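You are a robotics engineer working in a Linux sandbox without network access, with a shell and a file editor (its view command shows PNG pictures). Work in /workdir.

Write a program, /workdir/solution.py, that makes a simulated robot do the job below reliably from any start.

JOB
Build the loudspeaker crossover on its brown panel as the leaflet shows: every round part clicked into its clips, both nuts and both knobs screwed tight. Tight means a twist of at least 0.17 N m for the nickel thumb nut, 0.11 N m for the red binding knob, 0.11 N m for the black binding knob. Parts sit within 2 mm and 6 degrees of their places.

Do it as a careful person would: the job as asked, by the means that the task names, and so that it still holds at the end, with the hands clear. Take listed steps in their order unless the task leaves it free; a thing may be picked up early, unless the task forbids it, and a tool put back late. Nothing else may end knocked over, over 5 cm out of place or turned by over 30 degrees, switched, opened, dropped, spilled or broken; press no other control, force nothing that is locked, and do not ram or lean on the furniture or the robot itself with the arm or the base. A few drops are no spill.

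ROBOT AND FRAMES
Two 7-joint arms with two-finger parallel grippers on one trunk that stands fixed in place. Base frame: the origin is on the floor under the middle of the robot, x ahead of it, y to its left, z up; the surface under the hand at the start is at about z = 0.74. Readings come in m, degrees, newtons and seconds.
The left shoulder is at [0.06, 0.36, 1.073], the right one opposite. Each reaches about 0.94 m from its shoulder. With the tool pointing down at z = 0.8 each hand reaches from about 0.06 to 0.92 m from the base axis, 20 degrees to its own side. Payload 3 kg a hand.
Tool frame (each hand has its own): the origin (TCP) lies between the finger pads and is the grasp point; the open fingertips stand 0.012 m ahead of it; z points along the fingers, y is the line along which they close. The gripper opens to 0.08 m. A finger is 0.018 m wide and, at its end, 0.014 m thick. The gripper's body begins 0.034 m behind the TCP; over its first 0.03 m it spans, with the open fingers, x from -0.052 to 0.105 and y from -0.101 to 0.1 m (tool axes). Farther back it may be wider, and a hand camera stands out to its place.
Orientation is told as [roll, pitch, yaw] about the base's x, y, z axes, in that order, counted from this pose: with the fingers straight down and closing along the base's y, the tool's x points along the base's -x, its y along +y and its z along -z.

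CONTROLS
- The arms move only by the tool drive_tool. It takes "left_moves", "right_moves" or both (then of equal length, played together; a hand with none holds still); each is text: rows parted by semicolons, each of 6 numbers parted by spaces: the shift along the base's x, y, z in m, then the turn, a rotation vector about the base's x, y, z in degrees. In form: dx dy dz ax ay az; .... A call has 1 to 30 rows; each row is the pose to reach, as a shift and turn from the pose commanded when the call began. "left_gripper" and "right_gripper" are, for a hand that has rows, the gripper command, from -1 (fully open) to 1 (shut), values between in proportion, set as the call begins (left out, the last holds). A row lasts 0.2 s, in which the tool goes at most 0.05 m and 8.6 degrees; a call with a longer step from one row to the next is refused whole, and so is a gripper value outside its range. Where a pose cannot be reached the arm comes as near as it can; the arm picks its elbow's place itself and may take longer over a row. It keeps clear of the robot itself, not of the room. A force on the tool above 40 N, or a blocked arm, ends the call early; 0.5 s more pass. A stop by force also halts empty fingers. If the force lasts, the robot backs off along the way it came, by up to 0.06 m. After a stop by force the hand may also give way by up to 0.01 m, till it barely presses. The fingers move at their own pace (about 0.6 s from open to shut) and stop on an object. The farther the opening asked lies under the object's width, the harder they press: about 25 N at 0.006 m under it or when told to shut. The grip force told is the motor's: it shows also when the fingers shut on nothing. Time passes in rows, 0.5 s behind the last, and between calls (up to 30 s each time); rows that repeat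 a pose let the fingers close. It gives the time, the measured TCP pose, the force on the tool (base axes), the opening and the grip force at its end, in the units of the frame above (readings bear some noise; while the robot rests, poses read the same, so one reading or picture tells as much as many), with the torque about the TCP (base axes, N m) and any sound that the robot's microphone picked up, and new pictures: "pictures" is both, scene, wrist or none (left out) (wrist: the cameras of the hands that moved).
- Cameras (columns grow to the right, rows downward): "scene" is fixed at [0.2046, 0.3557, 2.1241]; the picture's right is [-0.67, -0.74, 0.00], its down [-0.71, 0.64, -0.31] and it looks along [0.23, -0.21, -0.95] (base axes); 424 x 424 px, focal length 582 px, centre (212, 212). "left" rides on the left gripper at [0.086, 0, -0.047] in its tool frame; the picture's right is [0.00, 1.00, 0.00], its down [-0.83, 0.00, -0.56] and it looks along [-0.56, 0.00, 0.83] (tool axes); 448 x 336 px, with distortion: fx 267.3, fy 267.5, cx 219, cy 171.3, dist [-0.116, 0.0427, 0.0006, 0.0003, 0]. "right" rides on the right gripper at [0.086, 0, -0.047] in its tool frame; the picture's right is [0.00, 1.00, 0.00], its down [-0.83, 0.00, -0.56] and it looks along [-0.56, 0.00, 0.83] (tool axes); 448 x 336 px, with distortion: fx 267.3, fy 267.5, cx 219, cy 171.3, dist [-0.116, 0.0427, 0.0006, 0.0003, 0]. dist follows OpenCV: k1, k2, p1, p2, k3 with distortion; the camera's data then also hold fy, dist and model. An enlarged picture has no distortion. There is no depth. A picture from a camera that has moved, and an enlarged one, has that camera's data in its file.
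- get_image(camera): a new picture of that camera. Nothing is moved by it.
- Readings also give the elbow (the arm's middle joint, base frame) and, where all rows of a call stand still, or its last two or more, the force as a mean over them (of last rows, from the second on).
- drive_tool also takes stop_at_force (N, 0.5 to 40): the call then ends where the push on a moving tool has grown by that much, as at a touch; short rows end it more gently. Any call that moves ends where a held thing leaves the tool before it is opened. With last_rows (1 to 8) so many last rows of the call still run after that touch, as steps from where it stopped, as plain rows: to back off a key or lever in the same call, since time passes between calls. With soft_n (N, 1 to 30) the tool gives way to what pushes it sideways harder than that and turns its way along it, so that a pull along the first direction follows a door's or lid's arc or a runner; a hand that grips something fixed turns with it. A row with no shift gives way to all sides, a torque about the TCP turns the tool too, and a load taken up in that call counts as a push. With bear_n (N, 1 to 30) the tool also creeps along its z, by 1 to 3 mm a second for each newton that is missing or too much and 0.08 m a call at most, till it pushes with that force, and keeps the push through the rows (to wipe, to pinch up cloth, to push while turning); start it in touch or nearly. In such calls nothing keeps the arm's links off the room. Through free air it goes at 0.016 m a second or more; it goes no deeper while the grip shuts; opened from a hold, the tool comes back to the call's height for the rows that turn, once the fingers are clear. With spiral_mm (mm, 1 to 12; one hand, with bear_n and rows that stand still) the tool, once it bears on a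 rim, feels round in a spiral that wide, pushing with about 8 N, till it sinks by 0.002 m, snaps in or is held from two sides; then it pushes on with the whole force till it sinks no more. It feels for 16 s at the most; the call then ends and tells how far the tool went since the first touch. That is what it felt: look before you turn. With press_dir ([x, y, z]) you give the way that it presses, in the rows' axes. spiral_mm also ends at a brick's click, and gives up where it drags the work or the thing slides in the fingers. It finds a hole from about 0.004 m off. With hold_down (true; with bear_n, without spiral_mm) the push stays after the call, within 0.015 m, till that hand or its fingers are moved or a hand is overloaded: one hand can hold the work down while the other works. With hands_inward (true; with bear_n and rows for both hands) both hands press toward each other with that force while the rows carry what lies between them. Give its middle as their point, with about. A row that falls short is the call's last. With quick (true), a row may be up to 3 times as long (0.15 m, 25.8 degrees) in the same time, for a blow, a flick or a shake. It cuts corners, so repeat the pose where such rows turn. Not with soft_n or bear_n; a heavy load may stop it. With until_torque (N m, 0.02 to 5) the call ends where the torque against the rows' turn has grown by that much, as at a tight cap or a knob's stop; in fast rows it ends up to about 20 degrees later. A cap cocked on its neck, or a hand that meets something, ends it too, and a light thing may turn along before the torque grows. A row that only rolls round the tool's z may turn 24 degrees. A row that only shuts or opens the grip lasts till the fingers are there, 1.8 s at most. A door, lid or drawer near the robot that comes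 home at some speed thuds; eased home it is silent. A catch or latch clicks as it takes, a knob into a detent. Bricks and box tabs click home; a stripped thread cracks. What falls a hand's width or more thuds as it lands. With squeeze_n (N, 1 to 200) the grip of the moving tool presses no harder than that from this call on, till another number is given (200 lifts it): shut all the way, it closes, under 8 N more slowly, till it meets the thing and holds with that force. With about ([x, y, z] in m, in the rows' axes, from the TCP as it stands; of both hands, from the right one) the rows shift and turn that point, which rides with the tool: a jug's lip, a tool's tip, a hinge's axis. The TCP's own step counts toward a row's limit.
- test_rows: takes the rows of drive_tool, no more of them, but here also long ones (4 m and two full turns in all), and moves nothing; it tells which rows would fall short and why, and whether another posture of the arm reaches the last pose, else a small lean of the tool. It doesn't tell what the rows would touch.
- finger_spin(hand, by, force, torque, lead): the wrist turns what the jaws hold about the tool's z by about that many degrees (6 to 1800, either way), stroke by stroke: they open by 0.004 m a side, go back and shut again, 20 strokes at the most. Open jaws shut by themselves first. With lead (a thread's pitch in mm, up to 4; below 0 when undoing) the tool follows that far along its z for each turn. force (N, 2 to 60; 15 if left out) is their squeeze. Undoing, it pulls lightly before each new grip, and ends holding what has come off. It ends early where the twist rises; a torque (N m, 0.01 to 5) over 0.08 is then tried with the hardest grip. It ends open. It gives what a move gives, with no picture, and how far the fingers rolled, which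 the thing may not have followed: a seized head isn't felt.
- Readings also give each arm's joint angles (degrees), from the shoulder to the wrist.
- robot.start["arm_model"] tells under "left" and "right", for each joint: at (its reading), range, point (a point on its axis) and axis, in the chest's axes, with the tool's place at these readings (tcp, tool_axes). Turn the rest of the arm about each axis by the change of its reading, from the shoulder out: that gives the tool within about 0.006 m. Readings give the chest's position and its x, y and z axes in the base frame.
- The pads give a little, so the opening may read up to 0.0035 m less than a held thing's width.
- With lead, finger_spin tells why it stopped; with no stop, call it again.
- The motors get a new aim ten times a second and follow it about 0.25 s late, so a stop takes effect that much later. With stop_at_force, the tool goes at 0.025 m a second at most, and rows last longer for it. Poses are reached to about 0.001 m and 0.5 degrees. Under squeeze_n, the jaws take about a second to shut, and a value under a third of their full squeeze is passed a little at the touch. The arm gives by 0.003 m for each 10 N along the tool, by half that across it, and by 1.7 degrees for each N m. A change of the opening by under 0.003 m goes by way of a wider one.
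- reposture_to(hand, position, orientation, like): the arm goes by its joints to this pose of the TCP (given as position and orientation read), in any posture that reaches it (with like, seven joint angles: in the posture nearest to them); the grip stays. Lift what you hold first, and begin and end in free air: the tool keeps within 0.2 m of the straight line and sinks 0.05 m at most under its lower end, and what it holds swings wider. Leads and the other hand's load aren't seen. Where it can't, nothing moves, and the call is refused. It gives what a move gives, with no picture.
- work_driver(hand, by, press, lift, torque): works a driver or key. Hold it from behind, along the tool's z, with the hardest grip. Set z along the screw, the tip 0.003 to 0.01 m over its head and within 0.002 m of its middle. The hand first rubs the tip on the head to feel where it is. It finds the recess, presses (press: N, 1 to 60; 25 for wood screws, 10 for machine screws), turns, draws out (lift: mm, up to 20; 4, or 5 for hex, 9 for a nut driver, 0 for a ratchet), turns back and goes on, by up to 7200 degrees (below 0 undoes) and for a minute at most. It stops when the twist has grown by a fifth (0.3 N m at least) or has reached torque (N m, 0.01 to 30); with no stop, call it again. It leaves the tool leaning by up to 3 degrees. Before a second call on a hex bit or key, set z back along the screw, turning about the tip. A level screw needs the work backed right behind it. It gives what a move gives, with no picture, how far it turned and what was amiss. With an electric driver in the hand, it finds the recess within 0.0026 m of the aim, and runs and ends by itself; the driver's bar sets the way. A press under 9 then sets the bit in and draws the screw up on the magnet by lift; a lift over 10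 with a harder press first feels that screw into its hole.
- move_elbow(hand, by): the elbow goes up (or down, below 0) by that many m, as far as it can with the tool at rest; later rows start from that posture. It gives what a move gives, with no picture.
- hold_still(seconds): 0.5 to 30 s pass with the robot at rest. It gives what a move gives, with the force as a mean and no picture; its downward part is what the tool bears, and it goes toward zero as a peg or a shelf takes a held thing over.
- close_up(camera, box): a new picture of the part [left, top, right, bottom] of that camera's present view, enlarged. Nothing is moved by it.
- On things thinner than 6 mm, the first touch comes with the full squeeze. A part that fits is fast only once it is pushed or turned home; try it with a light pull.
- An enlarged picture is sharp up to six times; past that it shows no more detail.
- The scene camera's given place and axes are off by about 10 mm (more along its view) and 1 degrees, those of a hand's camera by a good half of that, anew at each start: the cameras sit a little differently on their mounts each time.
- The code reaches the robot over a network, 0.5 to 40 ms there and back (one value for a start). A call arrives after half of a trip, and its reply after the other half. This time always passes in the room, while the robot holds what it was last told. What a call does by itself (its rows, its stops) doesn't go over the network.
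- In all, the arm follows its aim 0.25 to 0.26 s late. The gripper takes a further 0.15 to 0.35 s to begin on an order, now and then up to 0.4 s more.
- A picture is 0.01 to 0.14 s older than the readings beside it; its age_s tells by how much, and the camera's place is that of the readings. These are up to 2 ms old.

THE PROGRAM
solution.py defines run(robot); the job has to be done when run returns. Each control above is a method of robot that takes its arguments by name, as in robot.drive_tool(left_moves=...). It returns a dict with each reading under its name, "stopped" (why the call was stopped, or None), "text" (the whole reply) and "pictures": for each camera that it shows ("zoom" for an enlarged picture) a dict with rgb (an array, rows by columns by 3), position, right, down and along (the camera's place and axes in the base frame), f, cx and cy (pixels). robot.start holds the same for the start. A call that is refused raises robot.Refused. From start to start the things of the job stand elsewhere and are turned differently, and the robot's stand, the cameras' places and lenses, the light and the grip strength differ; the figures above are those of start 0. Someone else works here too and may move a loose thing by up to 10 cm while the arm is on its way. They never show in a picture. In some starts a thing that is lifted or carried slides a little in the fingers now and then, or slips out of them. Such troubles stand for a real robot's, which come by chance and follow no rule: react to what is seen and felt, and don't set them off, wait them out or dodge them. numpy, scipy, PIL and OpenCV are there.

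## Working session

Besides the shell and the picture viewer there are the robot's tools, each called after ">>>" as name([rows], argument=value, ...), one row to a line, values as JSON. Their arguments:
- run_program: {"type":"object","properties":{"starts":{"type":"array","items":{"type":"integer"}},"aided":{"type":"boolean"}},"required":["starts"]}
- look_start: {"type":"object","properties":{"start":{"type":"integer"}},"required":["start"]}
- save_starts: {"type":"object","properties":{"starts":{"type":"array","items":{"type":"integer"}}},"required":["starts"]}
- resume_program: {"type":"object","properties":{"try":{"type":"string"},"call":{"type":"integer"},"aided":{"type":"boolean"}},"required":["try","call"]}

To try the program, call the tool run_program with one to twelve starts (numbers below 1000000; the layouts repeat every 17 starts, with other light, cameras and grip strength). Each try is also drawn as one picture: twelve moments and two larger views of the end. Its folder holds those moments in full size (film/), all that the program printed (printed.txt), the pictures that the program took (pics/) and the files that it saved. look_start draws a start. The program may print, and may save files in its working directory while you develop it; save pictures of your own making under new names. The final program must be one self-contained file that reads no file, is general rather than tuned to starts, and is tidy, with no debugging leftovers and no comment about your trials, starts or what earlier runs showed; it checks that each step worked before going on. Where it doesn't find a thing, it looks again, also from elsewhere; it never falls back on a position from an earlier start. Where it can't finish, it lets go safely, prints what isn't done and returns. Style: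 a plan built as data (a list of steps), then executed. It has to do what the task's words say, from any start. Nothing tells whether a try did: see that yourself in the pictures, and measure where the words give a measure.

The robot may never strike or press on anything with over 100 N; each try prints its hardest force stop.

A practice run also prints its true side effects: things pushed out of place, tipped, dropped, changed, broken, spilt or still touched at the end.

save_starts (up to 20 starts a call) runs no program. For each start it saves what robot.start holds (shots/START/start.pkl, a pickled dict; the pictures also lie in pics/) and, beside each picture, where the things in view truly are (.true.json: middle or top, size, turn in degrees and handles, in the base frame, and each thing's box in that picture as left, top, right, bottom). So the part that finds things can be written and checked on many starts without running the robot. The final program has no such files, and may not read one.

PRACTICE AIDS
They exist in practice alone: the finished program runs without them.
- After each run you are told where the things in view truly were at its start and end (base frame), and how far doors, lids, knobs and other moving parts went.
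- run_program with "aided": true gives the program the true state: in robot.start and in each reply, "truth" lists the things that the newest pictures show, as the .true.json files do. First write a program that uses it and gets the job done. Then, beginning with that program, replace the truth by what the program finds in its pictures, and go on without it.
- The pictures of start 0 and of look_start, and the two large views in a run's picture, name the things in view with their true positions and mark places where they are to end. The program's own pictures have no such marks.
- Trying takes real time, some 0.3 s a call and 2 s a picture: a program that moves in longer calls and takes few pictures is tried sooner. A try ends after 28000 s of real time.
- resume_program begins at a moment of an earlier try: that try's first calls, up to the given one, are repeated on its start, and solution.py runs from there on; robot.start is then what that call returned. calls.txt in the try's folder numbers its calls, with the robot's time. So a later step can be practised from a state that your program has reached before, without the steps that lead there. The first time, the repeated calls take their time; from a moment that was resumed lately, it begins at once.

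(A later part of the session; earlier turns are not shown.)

```bash
cd /workdir; cat src/a_head.py src/b_arm.py
```

```text
import copy
import itertools
import math
from collections import Counter
from dataclasses import dataclass, replace

import cv2
import numpy as np
from scipy.linalg import block_diag
from scipy.ndimage import distance_transform_edt, gaussian_filter, grey_closing, map_coordinates
from scipy.spatial.transform import Rotation

MM = 0.001
AHEAD, LEFT, UP = np.eye(3)
TOOL_DOWN = np.diag([-1.0, 1.0, -1.0])
TABLE_Z = 0.74
TRAY_Z = 0.752
UNKNOWN_HEIGHT = 0.036
LEAFLET_SLOPE, LEAFLET_HEIGHT = 1.4, 0.27
FAINT, LEAST, LIKELY, SURE = 0.35, 0.5, 0.62, 0.68
SQUEEZE, HARD_SQUEEZE, CLIP_FORCE, POST_FORCE = 30, 35, 28, 6
GIVE = np.array([0.15, 0.15, 0.3]) * MM
PITCH, THREAD = 0.001, 0.0067
ATTEMPTS = 20
BARRED = 1000.0
WRIST_RISE, WRIST_OFFSET, WRIST_REACH = 0.207, 0.088, 0.715
PANEL_Z = 0.754
PANEL_COLOUR = np.array([-0.55, 0.26, -0.14])
CALIBRATION_VIEWS = [(0, 0.25, (0, 0, 0)), (75, 0.19, (0, 0, 0)), (0, 0.23, (14, -12, 0)), (0, 0.23, (0, 0, 70)),
                     (0, 0.23, (0, 0, -70)), (0, 0.23, (-14, -12, 0)), (-75, 0.19, (0, 0, 0))]
SURVEY_VIEWS = [(-0.19, 0.10, 0), (-0.19, 0.32, 0), (0.06, 0.32, 0), (0.13, 0.29, 0), (0.06, 0.10, 0),
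                (0.185, 0.10, 180), (0.185, 0.32, 180), (-0.05, 0.32, 180), (-0.05, 0.10, 180)]
SEARCH_VIEWS = [(-0.13, 0.07, 0), (-0.13, -0.07, 0), (0.12, 0.0, 180)]
SURVEY_Z = 0.96
PARKED, READY = (0.33, 0.5, 1.02), (0.55, 0.2, 0.96)
PLAIN_POSTURE = [15, 10, 0, 130, 0, 40, 15]
IN_HAND_BOX = (110, 170, 330, 335)
PANEL_SIZE = (170, 260, 14)
TRAY_SIZE = (240, 170)
RINGS = [(46, 88, 29.45), (50, 8, 22.45), (56, -60, 12.9), (56, -106, 12.9)]
BARS = [(-15, 86, 13, 38, (200, 170, 30)), (-62, 86, 12, 40, (190, 115, 65)), (-10, 0, 10, 32, (170, 45, 50)),
        (-58, 0, 8, 28, (45, 80, 180)), (10, -86, 7, 34, (50, 110, 65)), (-27, -86, 7, 34, (50, 110, 65)),
        (-64, -86, 7, 28, (200, 200, 195))]


class Trouble(Exception):
    """A step did not work."""


def unit(v):
    v = np.asarray(v, float)
    return v / max(np.linalg.norm(v), 1e-12)


def turn(axis, degrees):
    return Rotation.from_rotvec(unit(axis) * degrees, degrees=True).as_matrix()


def attitude(roll=0.0, pitch=0.0, yaw=0.0):
    return Rotation.from_euler('xyz', [roll, pitch, yaw], degrees=True).as_matrix() @ TOOL_DOWN


def leaning(pose):
    """The tool's axes in a pose [place, lean, yaw]: a yaw about the vertical, then a lean (a level rotation vector)."""
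    return Rotation.from_rotvec(pose[3:6], degrees=True).as_matrix() @ attitude(yaw=pose[6])


def lean_and_yaw(axes):
    along = axes[..., 2]
    angle = np.arccos(np.clip(-along[..., 2:], -1, 1))
    lean = np.cross(-UP, along) / np.sinc(angle / np.pi)
    level = Rotation.from_rotvec(-lean).as_matrix() @ axes
    return np.degrees(lean), np.degrees(np.arctan2(-level[..., 0, 1], level[..., 1, 1]))


def turn_between(axes, other):
    return Rotation.from_matrix(other @ axes.T).as_rotvec(degrees=True)


def wrap(degrees):
    return (degrees + 180) % 360 - 180


def angle_between(a, b):
    return math.degrees(math.acos(np.clip(unit(a) @ unit(b), -1, 1)))


def robust_fit(misses, state, prior, slack, spread, rounds=8):
    """Least squares that heeds little the misses far over spread, and stays within about slack of the prior."""
    for _ in range(rounds):
        now = misses(state)
        slopes = np.stack([(misses(state + 0.01 * nudge) - now) * 100 for nudge in np.diag(slack)], -1)
        weight = 1 / (spread ** 2 + now ** 2)
        step = np.linalg.solve(slopes.T @ (slopes * weight[:, None]) + np.eye(len(state)),
                               -slopes.T @ (weight * now) - (state - prior) / slack)
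        state = state + step * slack
        if np.abs(step).max() < 1e-3:
            break
    return state


class View:
    """A picture with its camera; mount is the shift and turn of the camera from its told place."""

    def __init__(self, picture, mount=np.zeros(6)):
        self.rgb = picture['rgb']
        u, _, vt = np.linalg.svd(np.c_[picture['right'], picture['down'], picture['along']])
        self.told_axes, self.told_place = u @ vt, np.array(picture['position'], float)
        self.focal = np.array([picture['f'], picture.get('fy', picture['f'])])
        self.centre = np.array([picture['cx'], picture['cy']]) - 0.5
        self.dist = np.array(picture.get('dist', np.zeros(5)), float)
        self.size = np.array(self.rgb.shape[1::-1])
        self.remount(mount)

    def remount(self, mount):
        self.axes = self.told_axes @ Rotation.from_rotvec(mount[3:]).as_matrix()
        self.place = self.told_place + self.told_axes @ mount[:3]
        return self

    def pixel(self, points):
        q = (np.asarray(points) - self.place) @ self.axes
        depth = np.maximum(q[..., 2], 1e-4)
        x, y = q[..., 0] / depth, q[..., 1] / depth
        if self.dist.any():
            k1, k2, p1, p2, k3 = self.dist
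            r2 = np.minimum(x * x + y * y, 2.0)
            gain = 1 + r2 * (k1 + r2 * (k2 + r2 * k3))
            x, y = (x * gain + 2 * p1 * x * y + p2 * (r2 + 2 * x * x),
                    y * gain + p1 * (r2 + 2 * y * y) + 2 * p2 * x * y)
        return np.stack([x, y], -1) * self.focal + self.centre

    def sight(self, pixels):
        """Lines of sight in the camera's own axes."""
        flat = (np.asarray(pixels, float).reshape(-1, 2) - self.centre) / self.focal
        if self.dist.any() and len(flat):
            flat = cv2.undistortPointsIter(flat[:, None], np.eye(3), self.dist, None, None, (3, 30, 1e-10))[:, 0]
        return np.c_[flat, np.ones(len(flat))]

    def on_plane(self, sight, z):
        rays = sight @ self.axes.T
        return self.place + rays * ((z - self.place[2]) / rays[:, 2])[:, None]

    def shows(self, pixels, margin=2):
        return ((pixels >= margin) & (pixels <= self.size - 1 - margin)).all(-1)

    def top_view(self, corner, shape, step, z):
        """The plane at height z as a map: rows run along x and columns along y from the corner."""
        x, y = np.meshgrid(corner[0] + step * np.arange(shape[0]), corner[1] + step * np.arange(shape[1]),
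                           indexing='ij')
        pixels = self.pixel(np.stack([x, y, np.full_like(x, z)], -1)).astype(np.float32)
        image = cv2.remap(self.rgb, pixels[..., 0], pixels[..., 1], cv2.INTER_LINEAR)
        return image, self.shows(pixels)


def log_colour(rgb):
    """Brightness and two colour differences, on which a colour cast acts as a plain offset."""
    r, g, b = np.moveaxis(np.log(np.asarray(rgb, np.float32) + 8), -1, 0)
    return np.stack([(r + g + b) / 3, r - g, b - g], -1)


# ---------------------------------------------------------------- the panel

def panel_to_base(panel, points):
    """Points [ahead, left, up] in mm from the middle of the panel's face; panel is [x, y, z, yaw]."""
    return panel[:3] + (np.asarray(points, float) * MM) @ turn(UP, math.degrees(panel[3])).T


def base_to_panel(panel, points):
    return (np.asarray(points) - panel[:3]) @ turn(UP, math.degrees(panel[3])) / MM


def printed_lines():
    """Points on the white outlines of the panel's print, and their normals."""
    points, normals = [], []
    for a, b, radius in RINGS:
        for t in np.linspace(0, 2 * np.pi, int(2 * radius), endpoint=False):
            points.append([a + radius * math.cos(t), b + radius * math.sin(t), 0])
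            normals.append([math.cos(t), math.sin(t), 0])
    for a, b, width, length, _ in BARS[:-1]:
        for side in (-1, 1):
            for t in np.linspace(2 - length / 2, length / 2 - 2, 10):
                points.append([a + side * (width / 2 - 0.13), b + t, 0])
                normals.append([side, 0, 0])
            for t in np.linspace(1.5 - width / 2, width / 2 - 1.5, 4):
                points.append([a + t, b + side * (length / 2 - 0.1), 0])
                normals.append([0, side, 0])
    return np.array(points), np.array(normals, float)


LINE_POINTS, LINE_NORMALS = printed_lines()


def panel_sketch():
    """The panel from above at 1 mm a pixel, with some of the table round it."""
    sketch = np.full((321, 321, 3), (80, 115, 145), np.uint8)

    def box(a, b, width, length, colour):
        cv2.rectangle(sketch, (round(160 + b - length / 2), round(160 + a - width / 2)),
                      (round(160 + b + length / 2), round(160 + a + width / 2)), colour, -1)

    box(0, 0, *PANEL_SIZE[:2], (92, 64, 55))
    for a, b, width, length, colour in BARS:
        box(a, b, width, length, colour)
        for side in (-1, 1):
            box(a, b + side * (length / 2 + 6), 2.2 * width, 8, (125, 128, 138))
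    for (a, b, radius), colour in zip(RINGS[2:], [(170, 45, 50), (42, 45, 52)]):
        cv2.circle(sketch, (160 + b, 160 + a), round(radius), colour, -1)
    return sketch


def spot_panel(view):
    """Rough place of the panel in one picture: (match, [x, y, z, yaw], apparent scale)."""
    z = TABLE_Z + PANEL_SIZE[2] * MM
    sketch = cv2.GaussianBlur(panel_sketch(), (0, 0), 1)

    def best_match(corner, shape, step, yaws, scales):
        image, seen = view.top_view(corner, shape, step, z)
        image[~seen] = (80, 115, 145)
        image = cv2.GaussianBlur(log_colour(image) * np.float32([0.4, 1, 1]), (0, 0), 1)
        best = (-1.0,)
        for yaw in yaws:
            c, s = abs(math.cos(math.radians(yaw))), abs(math.sin(math.radians(yaw)))
            half = np.ceil(np.array([135 * c + 90 * s, 90 * c + 135 * s]) * MM / step).astype(int)
            for scale in scales:
                warp = cv2.getRotationMatrix2D((160, 160), yaw, scale * MM / step)
                warp[:, 2] += half - 160
                model = cv2.warpAffine(sketch, warp, tuple(2 * half + 1), borderMode=cv2.BORDER_REPLICATE)
                model = cv2.GaussianBlur(log_colour(model) * np.float32([0.4, 1, 1]), (0, 0), 1)
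                _, score, _, at = cv2.minMaxLoc(cv2.matchTemplate(image, model, cv2.TM_CCOEFF_NORMED))
                if score > best[0]:
                    best = (score, np.add(corner, (at + half)[::-1] * step), yaw, scale)
        return best

    _, middle, yaw, _ = best_match((0.15, -0.7), (220, 350), 4 * MM, np.arange(-180, 180, 5.0), [1.0])
    score, middle, yaw, scale = best_match(middle - 0.19, (254, 254), 1.5 * MM, yaw + np.arange(-4, 4.1, 1),
                                           np.arange(0.88, 1.13, 0.02))
    return score, np.r_[middle, z, math.radians(yaw)], scale


def find_lines(view, panel, reach):
    """Which points of the printed outlines the view shows within reach (mm), and their lines of sight."""
    light = gaussian_filter(view.rgb.min(2).astype(np.float32), 0.7)
    offsets = np.arange(-reach - 1, reach + 1, 0.1)
    pixels = view.pixel(panel_to_base(panel, LINE_POINTS[:, None] + offsets[:, None] * LINE_NORMALS[:, None]))
    profile = map_coordinates(light, [pixels[..., 1], pixels[..., 0]], order=3)
    inner = profile[:, 8:-8]
    ridge = np.minimum(inner - profile[:, :-16], inner - profile[:, 16:])
    rows, peak = np.arange(len(ridge)), ridge.argmax(1)
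    good = view.shows(pixels).all(1) & (ridge[rows, peak] > 10) & (peak > 1) & (peak < ridge.shape[1] - 2)
    crest = 2 * inner - profile[:, 5:-11] - profile[:, 11:-5]
    near = np.abs(np.arange(ridge.shape[1]) - peak[:, None]) <= 3
    peak = np.where(near, crest, -1e9).argmax(1).clip(1, ridge.shape[1] - 2)
    a, b, c = (crest[rows, peak + k] for k in (-1, 0, 1))
    offset = offsets[peak + 8] + 0.1 * np.clip(0.5 * (a - c) / (a - 2 * b + c - 1e-9), -1, 1)
    found = view.pixel(panel_to_base(panel, LINE_POINTS + offset[:, None] * LINE_NORMALS))
    return np.flatnonzero(good), view.sight(found[good])


def line_misses(view, panel, lines):
    which, sight = lines
    points = base_to_panel(panel, view.on_plane(sight, panel[2]))
    return ((points - LINE_POINTS[which]) * LINE_NORMALS[which]).sum(1)


def line_shift(views, panel, reach):
    """The shift of the panel, up to reach (mm), that best lays its outlines on those in the views."""
    step, half = 0.5 * MM, 200 + 2 * reach
    ridges = np.zeros((2 * half + 1, 2 * (half + 100) + 1), np.float32)
    corner = panel[:2] - np.array([half, half + 100]) * step
    if abs(math.sin(panel[3])) > 0.1:
        ridges = np.zeros((2 * half + 241,) * 2, np.float32)
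        corner = panel[:2] - (half + 120) * step
    for view in views:
        image, seen = view.top_view(corner, ridges.shape, step, panel[2])
        thin = cv2.morphologyEx(image.min(2), cv2.MORPH_TOPHAT, np.ones((4, 4), np.uint8))
        ridges = np.maximum(ridges, np.minimum(thin, 30) * seen)
    ridges = cv2.GaussianBlur(ridges, (0, 0), 1.5) - cv2.GaussianBlur(ridges, (0, 0), 6)
    at = np.rint((panel_to_base(panel, LINE_POINTS)[:, :2] - corner) / step).astype(int)
    score = sum(ridges[a - 2 * reach:a + 2 * reach + 1, b - 2 * reach:b + 2 * reach + 1] for a, b in at)
    return np.r_[(np.array(np.unravel_index(score.argmax(), score.shape)) - 2 * reach) * step, 0, 0]


def fit_lines(views, lines, prior, slack, state, spread):
    """Fits [panel, mount] to outlines that were found; returns it with the misses in mm."""
    def misses(x):
        return np.concatenate([line_misses(view.remount(x[4:]), x[:4], found) for view, found in zip(views, lines)])

    state = robust_fit(misses, state, prior, slack, spread)
    return state, np.abs(misses(state))


def lock_on_panel(views, panel, mount, reach):
    """Finds the print in views from one place; returns the outlines found in each."""
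    prior = np.r_[panel + line_shift(views, panel, reach), mount]
    slack = np.r_[0.01, 0.01, 0.005, 0.02, 1e-7 * np.ones(3), 0.01, 0.01, 1e-7]
    state = prior
    for width in (3, 1.5, 1):
        lines = [find_lines(view.remount(state[4:]), state[:4], width) for view in views]
        state, _ = fit_lines(views, lines, prior, slack, state, 0.2 * width)
    for view in views:
        view.remount(mount)
    return lines


# ---------------------------------------------------------------- the arms

class Arm:
    """One arm with its gripper and camera. The camera's told place is off by bias in the base frame, and by mount in
    its own axes; white is what it shows for a neutral grey."""

    def __init__(self, robot, side, sounds):
        self.robot, self.side, self.sounds = robot, side, sounds
        self.outward = 1 if side == 'left' else -1
        self.mount, self.bias, self.white = np.zeros(6), np.zeros(3), np.zeros(3)
        self.unloaded, self.still = np.zeros(3), True
        self.shoulder = np.add(robot.start['chest position'], np.array(
            robot.start['arm_model'][side]['point'][0]) @ np.array(robot.start['chest axes']))
        self.lens = self.read(robot.start)['pictures'][side]
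        view = View(self.lens)
        self.lens_place = self.axes.T @ (view.place - self.place)
        self.lens_axes = self.axes.T @ view.axes

    def call(self, control, **arguments):
        try:
            reply = getattr(self.robot, control)(**arguments)
        except self.robot.Refused as error:
            raise Trouble('the robot refused %s for its %s arm' % (control, self.side)) from error
        self.sounds += [word for word in str(reply.get('heard')).replace(',', ' ').split() if word in ('snap', 'pop')]
        return reply

    def read(self, reply):
        self.reply = reply
        self.place = np.array(reply[self.side + '_position'], float)
        self.axes = attitude(*reply[self.side + '_orientation'])
        self.force = np.array(reply.get(self.side + '_mean force', reply[self.side + '_wrist_force']), float)
        self.width = reply[self.side + '_grip_width']
        self.joints = np.array(reply[self.side + '_joint angles'], float)
        return reply

    def drive(self, rows, opening=None, **options):
        options[self.side + '_moves'] = '; '.join(' '.join('%.5f' % v for v in row) for row in rows)
        if opening is not None:
            options[self.side + '_gripper'] = float(np.clip(1 - opening / 0.04, -1, 1))
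        self.still = not np.any(rows)
        return self.read(self.call('drive_tool', **options))

    def come_to_rest(self):
        """Waits for the arm to stand still, as a picture is a little older than the pose that is told with it."""
        if not self.still:
            self.read(self.call('hold_still', seconds=0.5))
        self.still = True

    def shift(self, by, pace=0.04, rest=0, **options):
        """A straight move; pace is the length of a row, rest the number of rows that stand still at the end."""
        count = min(30 - rest, max(1, math.ceil(np.linalg.norm(by) / pace)))
        return self.drive([np.r_[by, 0, 0, 0] * min(1, (i + 1) / count) for i in range(count + rest)], **options)

    def bearing(self, places):
        """The yaw at which the wrist's last joint reads zero with the tool at these places."""
        return np.degrees(np.arctan2(places[..., 1] - self.shoulder[1], places[..., 0] - self.shoulder[0]))

    def wrist_turn(self, places, axes):
        """About what the wrist's last joint reads at these poses."""
        return wrap(self.outward * (lean_and_yaw(axes)[1] - self.bearing(places)) + 45) - 45

    def slack(self, places, axes):
        """How much farther from the shoulder the wrist could still go at these poses of the tool."""
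        along = axes[..., 2]
        away = places - WRIST_RISE * along - self.shoulder
        rise = (away * along).sum(-1)
        out = np.sqrt((away ** 2).sum(-1) - rise ** 2)
        return WRIST_REACH - np.hypot(rise, out - WRIST_OFFSET)

    def strain(self, places, axes):
        """A cost on poses near the end of the arm's reach or of the wrist's range."""
        away = (places - self.shoulder) * [1, 1, 0]
        distance = np.linalg.norm(away, axis=-1)
        forward = np.degrees(np.arctan2((axes[..., 2] * away).sum(-1) / distance, -axes[..., 2, 2]))
        slack, wrist = self.slack(places, axes), np.abs(self.wrist_turn(places, axes) + 45)
        barred = (slack < 0.012) | (wrist > 145) | (forward > np.maximum(15 + 100 * (distance - 0.5), 5))
        across = np.maximum(-self.outward * places[..., 1] - 0.2, 0)
        cramped = np.maximum(0.04 - slack, 0) + np.maximum(0.45 - distance, 0) / 3
        return BARRED * barred + 60 * (cramped + across) + (np.maximum(wrist - 70, 0) / 60) ** 2

    def within_reach(self, place, axes):
        """The place, drawn toward the shoulder as far as it takes to reach it."""
        lack = max(0.02 - self.slack(np.asarray(place), axes), 0)
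        return place + 1.1 * lack * unit((self.shoulder - place) * [1, 1, 0])

    def way(self, place, axes, length, angle):
        """Poses [place, lean, yaw] from here to there, that turn the wrist the way round which its range allows."""
        lean, yaw = lean_and_yaw(self.axes)
        near = self.bearing(self.place) + self.outward * self.joints[6]
        start = np.r_[self.place, lean, near + wrap(yaw - near)]
        end = np.r_[place, lean_and_yaw(axes)[0], self.bearing(place) + self.outward * self.wrist_turn(place, axes)]
        count = max(np.linalg.norm((end - start)[:3]) / length, np.linalg.norm((end - start)[3:]) / angle, 1)
        return np.linspace(start, end, math.ceil(count) + 1)

    def move(self, place, axes=None, brisk=False, **options):
        """A move through free air."""
        poses = self.way(np.asarray(place), self.axes if axes is None else axes, *((0.07, 18) if brisk else (0.03, 8)))
        batch = 9 if brisk and abs(poses[-1, 6] - poses[0, 6]) > 160 else 20
        for first in range(0, len(poses) - 1, batch):
            base, *ahead = poses[first:first + batch + 1]
            rows = [np.r_[pose[:3] - base[:3], turn_between(leaning(base), leaning(pose))] for pose in ahead]
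            if brisk:
                rows, options['quick'] = rows + rows[-1:] * (first + batch + 1 >= len(poses)), True
            if self.drive(rows, **options)['stopped']:
                raise Trouble('the %s arm was stopped on its way' % self.side)

    def drift(self, place, axes):
        """The shift and turn to a pose nearby, less those that are too fine for the joints."""
        by = np.r_[place - self.place, turn_between(self.axes, axes)]
        return by * (np.abs(by) > np.repeat([0.00035, 0.35], 3))

    def settle(self, place, axes, within=0.0005):
        """Brings the tool to a pose nearby as exactly as it goes."""
        for _ in range(5):
            by = self.drift(place, axes)
            if np.linalg.norm(np.cross(by[:3], axes[:, 2])) < within and np.abs(by * [1, 1, 1, 0, 0, 0]).max() < 0.002 \
                    and np.linalg.norm(by[3:]) < 0.7:
                return
            count = math.ceil(max(np.linalg.norm(by[:3]) / 0.01, np.linalg.norm(by[3:]) / 6))
            self.drive(np.linspace(0, by, count + 1)[1:])
        by = self.drift(place, axes)
        if np.linalg.norm(by[:3]) > 0.003 or np.linalg.norm(by[3:]) > 3:
            raise Trouble('the %s arm falls short of its aim' % self.side)

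    def creep(self, place, axes, way, stride, pace, force):
        """Feels its way to a pose, putting its drift right after each stride. Tells whether it met something."""
        unloaded = self.force
        for _ in range(math.ceil((place - self.place) @ way / stride) + 1):
            left = (place - self.place) @ way
            if left < 0.0005:
                break
            by = 0.8 * self.drift(place - left * way, axes) + np.r_[min(left, stride) * way, 0, 0, 0]
            count = math.ceil(max(np.linalg.norm(by[:3]) / pace, np.linalg.norm(by[3:]) / 4))
            reply = self.drive(np.linspace(0, by, count + 1)[1:], stop_at_force=force)
            if reply['stopped'] or (unloaded - self.force) @ way > force:
                return True
        return False

    def tare(self):
        """Takes the force on the tool, as it stands free, for no load."""
        self.shift(np.zeros(3), rest=2)
        self.unloaded = self.force

    def press(self, place, axes, limit):
        """Pushes down to a pose a little at a time, till it is there or pushes with the limit (N). It gives way to
        what pushes it aside."""
        line = place[:2]
        for _ in range(40):
            load, left = self.force - self.unloaded, self.place[2] - place[2]
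            trace('press', ((self.place - place) * 1000).round(1), load.round(1), self.reply[self.side + '_torque'], self.width, self.sounds)  #DEV
            if left < 0.0004 or load[2] > limit:
                return
            by = np.zeros(6)
            if np.linalg.norm(load[:2]) > 2:
                by[:2] = GIVE[:2] * load[:2] + 0.0002 * unit(load[:2])
                line = self.place[:2] + 0.0003 * unit(load[:2])
            elif load[2] < 3:
                by = 0.8 * self.drift(np.r_[line, self.place[2]], axes)
            by[2] = -min(left, 0.003, (limit + 1.5 - load[2]) * GIVE[2])
            if self.drive([by / 2, by, by, by])['stopped']:
                raise Trouble('the %s arm was stopped while it pressed' % self.side)

    def ease(self):
        """Takes the load off the tool."""
        self.shift(GIVE * (self.force - self.unloaded), pace=0.003, rest=2)

    def tug(self):
        """Pulls up lightly; tells whether the held thing is fast."""
        self.ease()
        height = self.place[2]
        for _ in range(8):
            self.shift(0.0006 * UP, rest=3)
            trace('tug', round((self.place[2] - height) * 1000, 1), (self.force - self.unloaded).round(1))  #DEV
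            if self.force[2] - self.unloaded[2] < -1.8:
                self.shift(-0.0012 * UP)
                return True
            if self.place[2] > height + 0.0018:
                break
        return False

    def raise_elbow(self):
        """Brings the elbow back up where turning the wrist has swung it aside."""
        self.read(self.call('move_elbow', hand=self.side, by=0.3))
        self.still = False

    def unwind(self):
        """Goes by the joints from a high place to the ready pose, in the arm's plain posture."""
        self.read(self.call('reposture_to', hand=self.side, position=list(READY * np.array([1, self.outward, 1])),
                            orientation=[0, 0, 0], like=PLAIN_POSTURE))
        self.still = False

    def grip(self, opening, **options):
        self.drive([np.zeros(6)], opening, **options)

    def roll(self, degrees, sink=0.0, pace=22, **options):
        """Turns the tool about the vertical, sinking as it goes. Returns the turn that it made."""
        before, count = self.joints[6], math.ceil(abs(degrees) / pace)
        self.drive([np.array([0, 0, -sink, 0, 0, degrees]) * (i + 1) / count for i in range(count)], **options)
        return self.outward * (self.joints[6] - before)

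    def roll_left(self, sense):
        """How far the wrist can still turn the tool anticlockwise (sense 1) or clockwise (-1), seen from above."""
        return 150 - sense * self.outward * (self.joints[6] + 45)

    def camera_at(self, place, axes):
        """The hand's camera, without a picture, as it stands at that pose of the tool."""
        right, down, along = (axes @ self.lens_axes).T
        return View(dict(self.lens, position=place + axes @ self.lens_place, right=right, down=down, along=along),
                    self.mount)

    def facing(self, target, distance, axes, low=-0.1):
        """Where the tool goes for its camera to see the target from that distance; low shifts it in the picture."""
        return np.asarray(target) - distance * (axes @ self.lens_axes @ unit([0, low, 1])) - axes @ self.lens_place

    def view(self, picture):
        return View(dict(picture, position=picture['position'] - self.bias), self.mount)

    def picture(self):
        self.come_to_rest()
        return self.view(self.call('get_image', camera=self.side)['pictures'][self.side])

    def zoom(self, box):
        self.come_to_rest()
        return self.view(self.call('close_up', camera=self.side, box=[int(v) for v in box])['pictures']['zoom'])

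    def zoom_on(self, target, radius):
        """An enlarged picture of what lies within radius of the target."""
        camera = self.camera_at(self.place, self.axes)
        half = np.clip(camera.focal[0] * radius / np.linalg.norm(target - camera.place), 28, 166) * np.array([4 / 3, 1])
        middle = np.clip(camera.pixel(target), half, camera.size - half)
        return self.zoom(np.r_[np.ceil(middle - half), np.floor(middle + half)])

    def tiles(self):
        """The camera's view above the fingers as four enlarged pictures."""
        return [self.zoom([left, top, left + 200, top + 132]) for top in (0, 110) for left in (30, 218)]

    def sight(self):
        view, valid = joined(self.tiles())
        return Sight(view, self.white, valid)


def calibrate(arm, rough):
    """Looks at the panel from several sides, to learn how the camera sits and what it takes for white. Returns the
    panel's place, or None where the views do not agree."""
    slack = np.array([0.01, 0.01, 0.002, 0.02, 0.005, 0.005, 0.012, 0.01, 0.01, 0.01])
    views, lines, stations = [], [], []
    arm.bias, arm.mount = np.zeros(3), np.zeros(6)
    for aside, distance, lean in CALIBRATION_VIEWS:
        axes = attitude(*lean)
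        arm.move(arm.within_reach(arm.facing(panel_to_base(rough, [0, aside, 0]), distance, axes), axes), axes, True)
        whole = arm.picture()
        stations.append((whole.told_place - arm.place, arm.axes))
        if not views:
            _, rough, scale = spot_panel(whole)
            arm.mount = np.r_[whole.told_axes.T @ (rough[:3] - whole.place) * (1 - 1 / scale), 0, 0, 0]
            prior, state = np.r_[rough, np.zeros(6)], np.r_[rough, arm.mount]
        tiles = arm.tiles()
        views, lines = views + tiles, lines + lock_on_panel(tiles, state[:4], arm.mount, 16)
        for spread in (3, 0.7, 0.15):
            state, misses = fit_lines(views, lines, prior, slack, state, spread)
        arm.mount = state[4:]

    start = np.r_[0, 0, 0, arm.lens_place]
    arm.bias, arm.lens_place = robust_fit(lambda x: np.concatenate([x[:3] + axes @ x[3:] - out for out, axes in stations]),
                                          start, start, np.repeat([0.001, 0.005], 3), 0.0003).reshape(2, 3)
    for view in views:
        view.told_place = view.told_place - arm.bias
    slack[2] = 0.00001
    for spread in (2, 0.5, 0.15):
        state, misses = fit_lines(views, lines, prior, slack, state, spread)
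    arm.mount = state[4:]
    log('calibrated', arm.side, np.round(state * 1000, 1), len(misses), round(np.mean(misses < 0.3), 2), (arm.bias * 1000).round(1), (arm.lens_place * 1000).round(1))  #DEV
    if len(misses) < 600 or np.mean(misses < 0.3) < 0.65:
        return None
    maps = [view.top_view(state[:2] - [0.07, 0.115], (70, 115), 2 * MM, state[2]) for view in views[:8]]
    arm.white = np.median(np.vstack([log_colour(image)[seen] for image, seen in maps]), 0) - PANEL_COLOUR
    return np.r_[state[:2], PANEL_Z, state[3]]
```

```bash
cd /workdir; cat src/c_parts.py src/c_plan.py
```

```text
# ---------------------------------------------------------------- the parts and their looks

# Colours as (brightness, red less green, blue less green) on the scale of log_colour, and how far each may stray.
COLOURS = {
    'metal': ((0.0, -0.08, 0.06), (0.5, 0.17, 0.12)),
    'nickel': ((0.15, -0.02, 0.0), (0.45, 0.07, 0.07)),
    'white': ((0.3, 0.0, -0.02), (0.3, 0.06, 0.06)),
    'cream': ((0.3, 0.01, -0.075), (0.3, 0.05, 0.04)),
    'grey': ((-0.4, -0.05, 0.08), (0.24, 0.06, 0.06)),
    'black': ((-1.1, -0.08, 0.1), (0.35, 0.15, 0.1)),
    'green': ((-0.5, -0.47, -0.28), (0.35, 0.15, 0.11)),
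    'blue': ((-0.4, -0.45, 0.52), (0.35, 0.15, 0.1)),
    'red': ((-0.6, 0.98, 0.02), (0.35, 0.25, 0.13)),
    'yellow': ((-0.16, 0.15, -1.05), (0.35, 0.07, 0.22)),
    'copper': ((-0.55, 0.47, -0.44), (0.45, 0.17, 0.17)),
    'brass': ((-0.3, 0.22, -0.75), (0.35, 0.12, 0.2)),
    'hole': ((-1.2, 0.0, 0.0), (0.9, 2.0, 2.0)),
}


class Kind:
    """A turned part of a length along its axis and a width across it, in mm. Its outline runs from the middle of its
    foot to that of its top: corners (radius, height from the middle), each with the colour of the face that follows.
    Bite is how far the fingertips should reach past the middle of its waist."""

    def __init__(self, name, colour, length, width, bite, outline):
        self.name, self.colour, self.bite = name, colour, bite * MM
        self.length, self.radius, self.rod = length * MM, width / 2 * MM, length > 2 * width
        corners = np.array([corner[:2] for corner in outline], np.float32)
        self.corners, self.colours = corners, [corner[2] for corner in outline]
        self.sided = not np.allclose(corners, corners[::-1] * [1, -1])
        self.waist = corners[corners[:, 0] > width / 2 - 0.8][[0, -1]]
        spans = np.diff(corners, axis=0)
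        lengths = np.linalg.norm(spans, axis=1)
        normals = spans[:, ::-1] * [1, -1] / lengths[:, None]
        rims, flanks, faces = [], [], []
        for i, (r, h) in enumerate(corners[1:-1]):
            count = int(np.clip(3 * r, 12, 44))
            for t in np.arange(0.5, count) * 2 * np.pi / count:
                rims.append([*revolved(r, h, t), -math.sin(t), math.cos(t), 0, *revolved(*normals[i], t),
                             *revolved(*normals[i + 1], t), 2 * np.pi * r / count])
        for i in np.flatnonzero(lengths > 1.7):
            count = math.ceil(lengths[i] / 3)
            steps = corners[i] + np.arange(0.5, count)[:, None] / count * spans[i]
            if normals[i, 0] > 0.9:
                flanks += [[r, h, side, lengths[i] / count] for r, h in steps for side in (-1, 1)]
            mean, stray = COLOURS[outline[i][2]]
            for k, (r, h) in enumerate(steps[::2]):
                around = int(np.clip(1.2 * r, 4, 12))
                area = r * lengths[i] / around / len(steps[::2])
                faces += [[*revolved(r, h, t), *revolved(*normals[i], t), *mean, *stray, area / math.sqrt(stray[0] * stray[1])]
                          for t in (np.arange(around) + 0.38 * k) * 2 * np.pi / around]
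        self.rims, self.flanks, self.faces = (np.array(rows, np.float32) for rows in (rims, flanks, faces))


def revolved(radius, height, angle):
    return radius * math.cos(angle), radius * math.sin(angle), height


def mirrored(half):
    """The outline of a part that is the same either way up, from its lower half."""
    return half + [(r, -h, half[max(i - 1, 0)][2]) for i, (r, h, _) in reversed(list(enumerate(half)))]


def rod(name, colour, length, width):
    r, h = width / 2 - 0.12, length / 2 - 0.15
    return Kind(name, colour, length, width, 9.5,
                mirrored([(0, -h, 'metal'), (r, -h, 'metal'), (r - 0.05, 7 - h, colour)]))


def ring(name, colour, length, width, bite):
    r, h = width / 2 - 0.35, length / 2 - 0.1
    return Kind(name, colour, length, width, bite, mirrored([(0, -h, 'hole'), (3.3, -h, colour), (r, -h, colour)]))


def air_coil(name, length, width):
    r, h = width / 2, length / 2 - 0.2
    return Kind(name, 'cream', length, width, 7,
                mirrored([(0, -h, 'hole'), (3.5, -h, 'cream'), (r, -h, 'cream'), (r - 1, 1.2 - h, 'copper')]))


def knob(name, colour):
    return Kind(name, colour, 18, 18, 4,
                [(0, -8.7, 'hole'), (3.5, -8.7, colour), (8.85, -8.5, colour), (8.85, 5.5, colour),
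                 (7.65, 8.7, colour), (3.5, 8.8, 'brass'), (1.75, 8.8, 'hole'), (0, 8.8, None)])


FUSE = rod('white speaker fuse', 'white', 46, 14)
RESISTOR = rod('green power resistor', 'green', 52, 14)
BLUE_CAPACITOR = rod('blue film capacitor', 'blue', 46, 16)
RED_CAPACITOR = rod('red tweeter capacitor', 'red', 50, 20)
IRON_COIL = rod('iron-cored coil', 'copper', 58, 24)
YELLOW_CAPACITOR = rod('yellow film capacitor', 'yellow', 56, 26)
BLACK_COLLAR = ring('black post collar', 'black', 8, 20, 2.4)
RED_COLLAR = ring('red post collar', 'red', 8, 20, 2.4)
BLACK_KNOB = knob('black binding knob', 'black')
RED_KNOB = knob('red binding knob', 'red')
LARGE_COIL = air_coil('large air coil', 26, 56)
SMALL_COIL = air_coil('small air coil', 20, 42)
DISC = ring('clamp disc', 'grey', 5, 32, 4)
NUT = Kind('nickel thumb nut', 'nickel', 15, 24, 7,
           [(0, -7.4, 'hole'), (3.6, -7.4, 'nickel'), (5.8, -7.3, 'metal'), (5.9, -1.3, 'nickel'), (11.9, -1.2, 'metal'),
            (11.35, 7.35, 'nickel'), (3.6, 7.5, 'hole'), (0, 7.5, None)])


@dataclass(eq=False)
class Part:
    kind: Kind
    centre: np.ndarray
    axis: np.ndarray
    match: float = 0.0

    def waist(self):
        return self.centre + self.kind.waist[:, 1].mean() * MM * self.axis

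    def out_of(self, place, axes):
        """This part, given in a frame with that place and those axes, in the base frame."""
        return Part(self.kind, place + axes @ self.centre, axes @ self.axis, self.match)

    def into(self, place, axes):
        return Part(self.kind, axes.T @ (self.centre - place), axes.T @ self.axis, self.match)


def surface(part, spacing=1.0):
    """Points all over a part."""
    corners = part.kind.corners
    along = np.r_[0, np.cumsum(np.linalg.norm(np.diff(corners, axis=0), axis=1))]
    r, h = (np.interp(np.r_[np.arange(0, along[-1], spacing), along], along, corners[:, k]) for k in (0, 1))
    angles = np.arange(0, 2 * np.pi, spacing * MM / part.kind.radius)
    circle = np.c_[np.cos(angles), np.sin(angles)] @ np.linalg.svd(part.axis[None])[2][1:]
    return part.centre + (r[:, None, None] * circle + h[:, None, None] * part.axis).reshape(-1, 3) * MM


def covered(view, parts):
    """The pixels of a view that show these parts."""
    mask = np.zeros(view.size[::-1], np.uint8)
    for part in parts:
        pixels = view.pixel(surface(part, 3.0))
        if view.shows(pixels).any() and np.abs(pixels).max() < 1e4:
            cv2.fillConvexPoly(mask, cv2.convexHull(np.int32(pixels.round())), 1)
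    return mask


class Sight:
    """An undistorted view made ready for matching: its colours against the camera's white, and its edges."""

    def __init__(self, view, white, valid=None):
        self.view = view
        smooth = cv2.GaussianBlur(view.rgb.astype(np.float32), (0, 0), 0.9)
        self.colour = log_colour(smooth) - np.float32(white)
        across, down = (cv2.Sobel(np.sqrt(smooth + 20), cv2.CV_32F, *order) / 8 for order in ((1, 0), (0, 1)))
        twice = np.dstack([(across ** 2 - down ** 2).sum(2), 2 * (across * down).sum(2)])
        strength = np.sqrt(np.linalg.norm(twice, axis=2)) + 1e-6
        angle = np.arctan2(twice[..., 1], twice[..., 0]) / 2
        self.valid = np.ones(strength.shape, bool) if valid is None else valid
        grain = np.percentile(strength[self.valid], 35) + 0.01
        crest = cv2.Canny(*((strength * 1000 * f(angle)).clip(-3e4, 3e4).astype(np.int16) for f in (np.cos, np.sin)),
                          2000 * grain, 2000 * grain, L2gradient=True) > 0
        weight = np.clip((strength / grain - 2) / 4, 0, 1) * (crest & self.valid)
        self.edges = (twice * (weight / strength ** 2)[..., None]).astype(np.float32)
        self.blurred, self.trust = {}, np.ones(strength.shape, np.float32)

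    def hide(self, parts):
        """From now on, what these parts cover in the picture counts for little."""
        self.trust = np.float32(1 - 0.9 * covered(self.view, parts))

    def near(self, point, radius):
        """The piece of this sight that shows what lies within radius of a point."""
        half = self.view.focal[0] * radius / ((point - self.view.place) @ self.view.axes[:, 2])
        low, high = (np.int32(self.view.pixel(point) + k * half).clip(0, self.view.size) for k in (-1, 1))
        piece, window = copy.copy(self), np.s_[low[1]:high[1], low[0]:high[0]]
        piece.view = copy.copy(self.view)
        piece.view.centre, piece.view.size = self.view.centre - low, high - low
        piece.colour, piece.edges, piece.trust = (image[window].copy() for image in (self.colour, self.edges, self.trust))
        piece.blurred = {}
        return piece

    def edge_map(self, blur):
        """Edges spread over about blur pixels, as vectors at twice the angle of their normals."""
        blur = 1.5 ** max(0, round(math.log(blur, 1.5)))
        if blur not in self.blurred:
            self.blurred[blur] = cv2.GaussianBlur(self.edges, (0, 0), blur) * np.float32(2.5 * blur)
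        return self.blurred[blur]


def in_view(kind, centres, axes, sight, blur):
    """How well the edges and the colours of a view, each from 0 to 1, fit the part at each of many poses."""
    view = sight.view
    middle, along = np.float32((centres - view.place) @ view.axes / MM), np.float32(axes @ view.axes)
    rise = -(middle * along).sum(1, keepdims=True)
    toward = -middle - rise * along + np.float32(1e-3)
    out = np.linalg.norm(toward, axis=1, keepdims=True)
    frame = np.stack([toward / out, np.cross(along, toward / out), along], 2)

    def seen(x, y, z):
        clear = np.ones((len(out), x.shape[-1]), bool)
        for radius, height in kind.waist:
            t = (height - z) / (rise - z + np.float32(1e-4))
            clear &= (t < 1e-3) | ((x + t * (out - x)) ** 2 + (y - t * y) ** 2 > (radius - 0.3) ** 2)
        return clear

    def facing(points, normals):
        return out * normals[:, 0] + rise * normals[:, 2] - (points * normals).sum(1)

    def sample(image, q):
        """The image's values at points in the camera's axes, and a weight that is small for those not shown."""
        x, y = (q[:, k] / q[:, 2] * np.float32(view.focal[k]) + np.float32(view.centre[k]) for k in (0, 1))
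        return cv2.remap(image, x, y, cv2.INTER_LINEAR), cv2.remap(sight.trust, x, y, cv2.INTER_NEAREST, borderValue=0.3)

    rims, flanks, faces = kind.rims, kind.flanks, kind.faces
    cos = np.minimum(flanks[:, 0] / out, 1)
    flank = np.stack([flanks[:, 0] * cos, flanks[:, 0] * flanks[:, 2] * np.sqrt(1 - cos ** 2), flanks[:, 1] + 0 * cos], 1)
    shown = np.maximum(facing(rims[:, :3], rims[:, 6:9]), facing(rims[:, :3], rims[:, 9:12])) > 0
    weight = np.hstack([(shown & seen(*rims[:, :3].T)) * rims[:, 12],
                        ((cos < 1) & seen(*flank.swapaxes(0, 1))) * flanks[:, 3]])
    q = np.concatenate([frame @ rims[:, :3].T, frame @ flank], 2) + middle[..., None]
    run = np.concatenate([frame @ rims[:, 3:6].T, np.repeat(along[..., None], len(flanks), 2)], 2)
    u, v = (run[:, k] - q[:, k] / q[:, 2] * run[:, 2] for k in (0, 1))
    size = u * u + v * v + np.float32(1e-6)
    edges, within = sample(sight.edge_map(blur * view.focal[0] / np.median(middle[:, 2])), q)
    cos, sin = (v * v - u * u) / size, -2 * u * v / size
    agree = np.clip(edges[..., 0] * cos + edges[..., 1] * sin, 0, 1)
    weight *= np.sqrt(size) * within

    def all_round(w):
        """A sum of weights that is small where they lie on lines of one direction only."""
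        return np.sqrt(np.maximum(w.sum(1) ** 2 - (w * cos).sum(1) ** 2 - (w * sin).sum(1) ** 2, 0))

    outline = all_round(agree * weight) / (all_round(weight) + 1e-6)

    colours, within = sample(sight.colour, frame @ faces[:, :3].T + middle[..., None])
    weight = np.maximum(facing(faces[:, :3], faces[:, 3:6]), 0) * seen(*faces[:, :3].T) * faces[:, 12] * within
    off = (colours - faces[:, 6:9]) / faces[:, 9:12]
    alike = 1 / (1 + np.einsum('ijk,ijk->ij', off, off) ** 2 / 9)
    return outline, (alike * weight).sum(1) / (weight.sum(1) + 1e-6)


def likeness(kind, centres, axes, sights, blur):
    """The mean fit over the views; blur is the slack of the edges in mm."""
    fits = [in_view(kind, centres, axes, sight, blur) for sight in sights]
    return np.mean([0.65 * outline + 0.35 * colour for outline, colour in fits], 0)


def end_pattern(part, sight):
    """How well the rings on the end of a part that faces the camera agree with the view, from -1 to 1."""
    kind, toward = part.kind, unit(sight.view.place - part.centre) @ part.axis
    points, colours = [], []
    for (r, h), (next_r, next_h), colour in zip(kind.corners, kind.corners[1:], kind.colours):
        if min(h * np.sign(toward), next_h * np.sign(toward)) > kind.length / MM / 2 - 0.6:
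            for radius in np.arange(min(r, next_r) + 0.5, max(r, next_r) - 0.4, 0.7):
                points += [revolved(radius, h, t) for t in np.arange(0, 2 * np.pi, 0.8 / radius)]
            colours += [COLOURS[colour][0]] * (len(points) - len(colours))
    frame = np.vstack([np.linalg.svd(part.axis[None])[2][1:], part.axis])
    pixels = np.float32(sight.view.pixel(part.centre + np.array(points) @ frame * MM))
    shown = cv2.remap(sight.colour, pixels[None], None, cv2.INTER_LINEAR, borderMode=cv2.BORDER_REPLICATE)[0]
    return abs(toward) * unit((shown - shown.mean(0)).ravel()) @ unit((colours - np.mean(colours, 0)).ravel())


def refine(part, sights, shift, tilt, finest=0.25, penalty=None, frame=np.eye(3), count=140):
    """The pose near the part's that fits the views best. Shift (mm) and tilt (degrees) say how far to search, in one
    number or in one for each axis of the frame."""
    chance = np.random.default_rng(0)
    lever = max(part.kind.radius, part.kind.length / 2) / MM
    sideways = np.linalg.svd(part.axis[None])[2][1:]

    def poses(states):
        axes = part.axis + states[:, 3:] @ sideways / lever
        return part.centre + states[:, :3] * MM, axes / np.linalg.norm(axes, axis=1, keepdims=True)

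    def score(states, blur):
        centres, axes = poses(states)
        return likeness(part.kind, centres, axes, sights, blur) - (penalty(centres, axes) if penalty else 0)

    ways = block_diag(frame * shift, sideways @ np.cross(frame.T, part.axis).T * np.radians(tilt) * lever)
    best, mean, spread = np.zeros(5), np.zeros(5), ways @ ways.T
    for _ in range(24):
        width, ways = np.linalg.eigh(spread)
        width = np.sqrt(np.abs(width))
        states = np.vstack([best, mean + chance.normal(size=(count, 5)) @ (ways * width).T])
        order = np.argsort(-score(states, max(finest, 0.5 * width[3])))[:count // 8]
        best, away = states[order[0]], states[order] - mean
        mean, spread = mean + away.mean(0), 0.25 * spread + 0.75 * away.T @ away / len(away)
        if width[-1] < 0.6 * finest:
            break
    centres, axes = poses(mean[None])
    return Part(part.kind, centres[0], axes[0], float(score(mean[None], max(0.5, 1.5 * finest))[0]))


# ---------------------------------------------------------------- the plan

@dataclass(frozen=True)
class Step:
    """One part to fit: spot is [ahead, left] from the panel's middle and base the height of the part's underside over
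    the panel, in mm; twist (N m) is what makes a screwed part tight."""
    action: str
    kind: Kind
    spot: tuple
    base: float
    twist: float = 0.0

    def seated(self, panel):
        """The part in its place."""
        half = self.kind.radius if self.kind.rod else self.kind.length / 2
        axis = turn(UP, math.degrees(panel[3])) @ LEFT if self.kind.rod else UP
        return Part(self.kind, panel_to_base(panel, [*self.spot, self.base + half / MM]), axis)

    def entry(self):
        """How far over its place the part first meets its clips or its post."""
        return 1.6 * self.kind.radius if self.kind.rod else (POST_HEIGHTS[self.spot] - self.base) * MM


LARGE_POST, SMALL_POST, RED_POST, BLACK_POST = (ring[:2] for ring in RINGS)
# For each action: how askew a part may be held (degrees), and how high (mm) and aslant it may look in its place.
SQUARE = {'clip': 10, 'slip': 10, 'screw': 3.5}
SITS = {'clip': (2.4, 5), 'slip': (2.4, 8), 'screw': (1.5, 6)}
POST_HEIGHTS = {LARGE_POST: 41, SMALL_POST: 35, RED_POST: 21, BLACK_POST: 21}
CRADLES = [(IRON_COIL, (90, 42)), (RED_CAPACITOR, (30, 42)), (BLUE_CAPACITOR, (30, -42)), (RESISTOR, (-30, 42)),
           (YELLOW_CAPACITOR, (-30, -42)), (RESISTOR, (-90, 42)), (FUSE, (-90, -42))]

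PLAN = [
    Step('clip', FUSE, (-64, -86), 5),
    Step('clip', RESISTOR, (-27, -86), 5),
    Step('clip', RESISTOR, (10, -86), 5),
    Step('clip', BLUE_CAPACITOR, (-58, 0), 5),
    Step('clip', RED_CAPACITOR, (-10, 0), 5),
    Step('clip', IRON_COIL, (-62, 86), 5),
    Step('clip', YELLOW_CAPACITOR, (-15, 86), 5),
    Step('slip', BLACK_COLLAR, BLACK_POST, 0),
    Step('slip', RED_COLLAR, RED_POST, 0),
    Step('screw', BLACK_KNOB, BLACK_POST, 8, twist=0.11),
    Step('screw', RED_KNOB, RED_POST, 8, twist=0.11),
    Step('slip', LARGE_COIL, LARGE_POST, 0),
    Step('slip', SMALL_COIL, SMALL_POST, 0),
    Step('slip', DISC, LARGE_POST, 26),
    Step('slip', DISC, SMALL_POST, 20),
    Step('screw', NUT, LARGE_POST, 31, twist=0.17),
    Step('screw', NUT, SMALL_POST, 25, twist=0.17),
]
```

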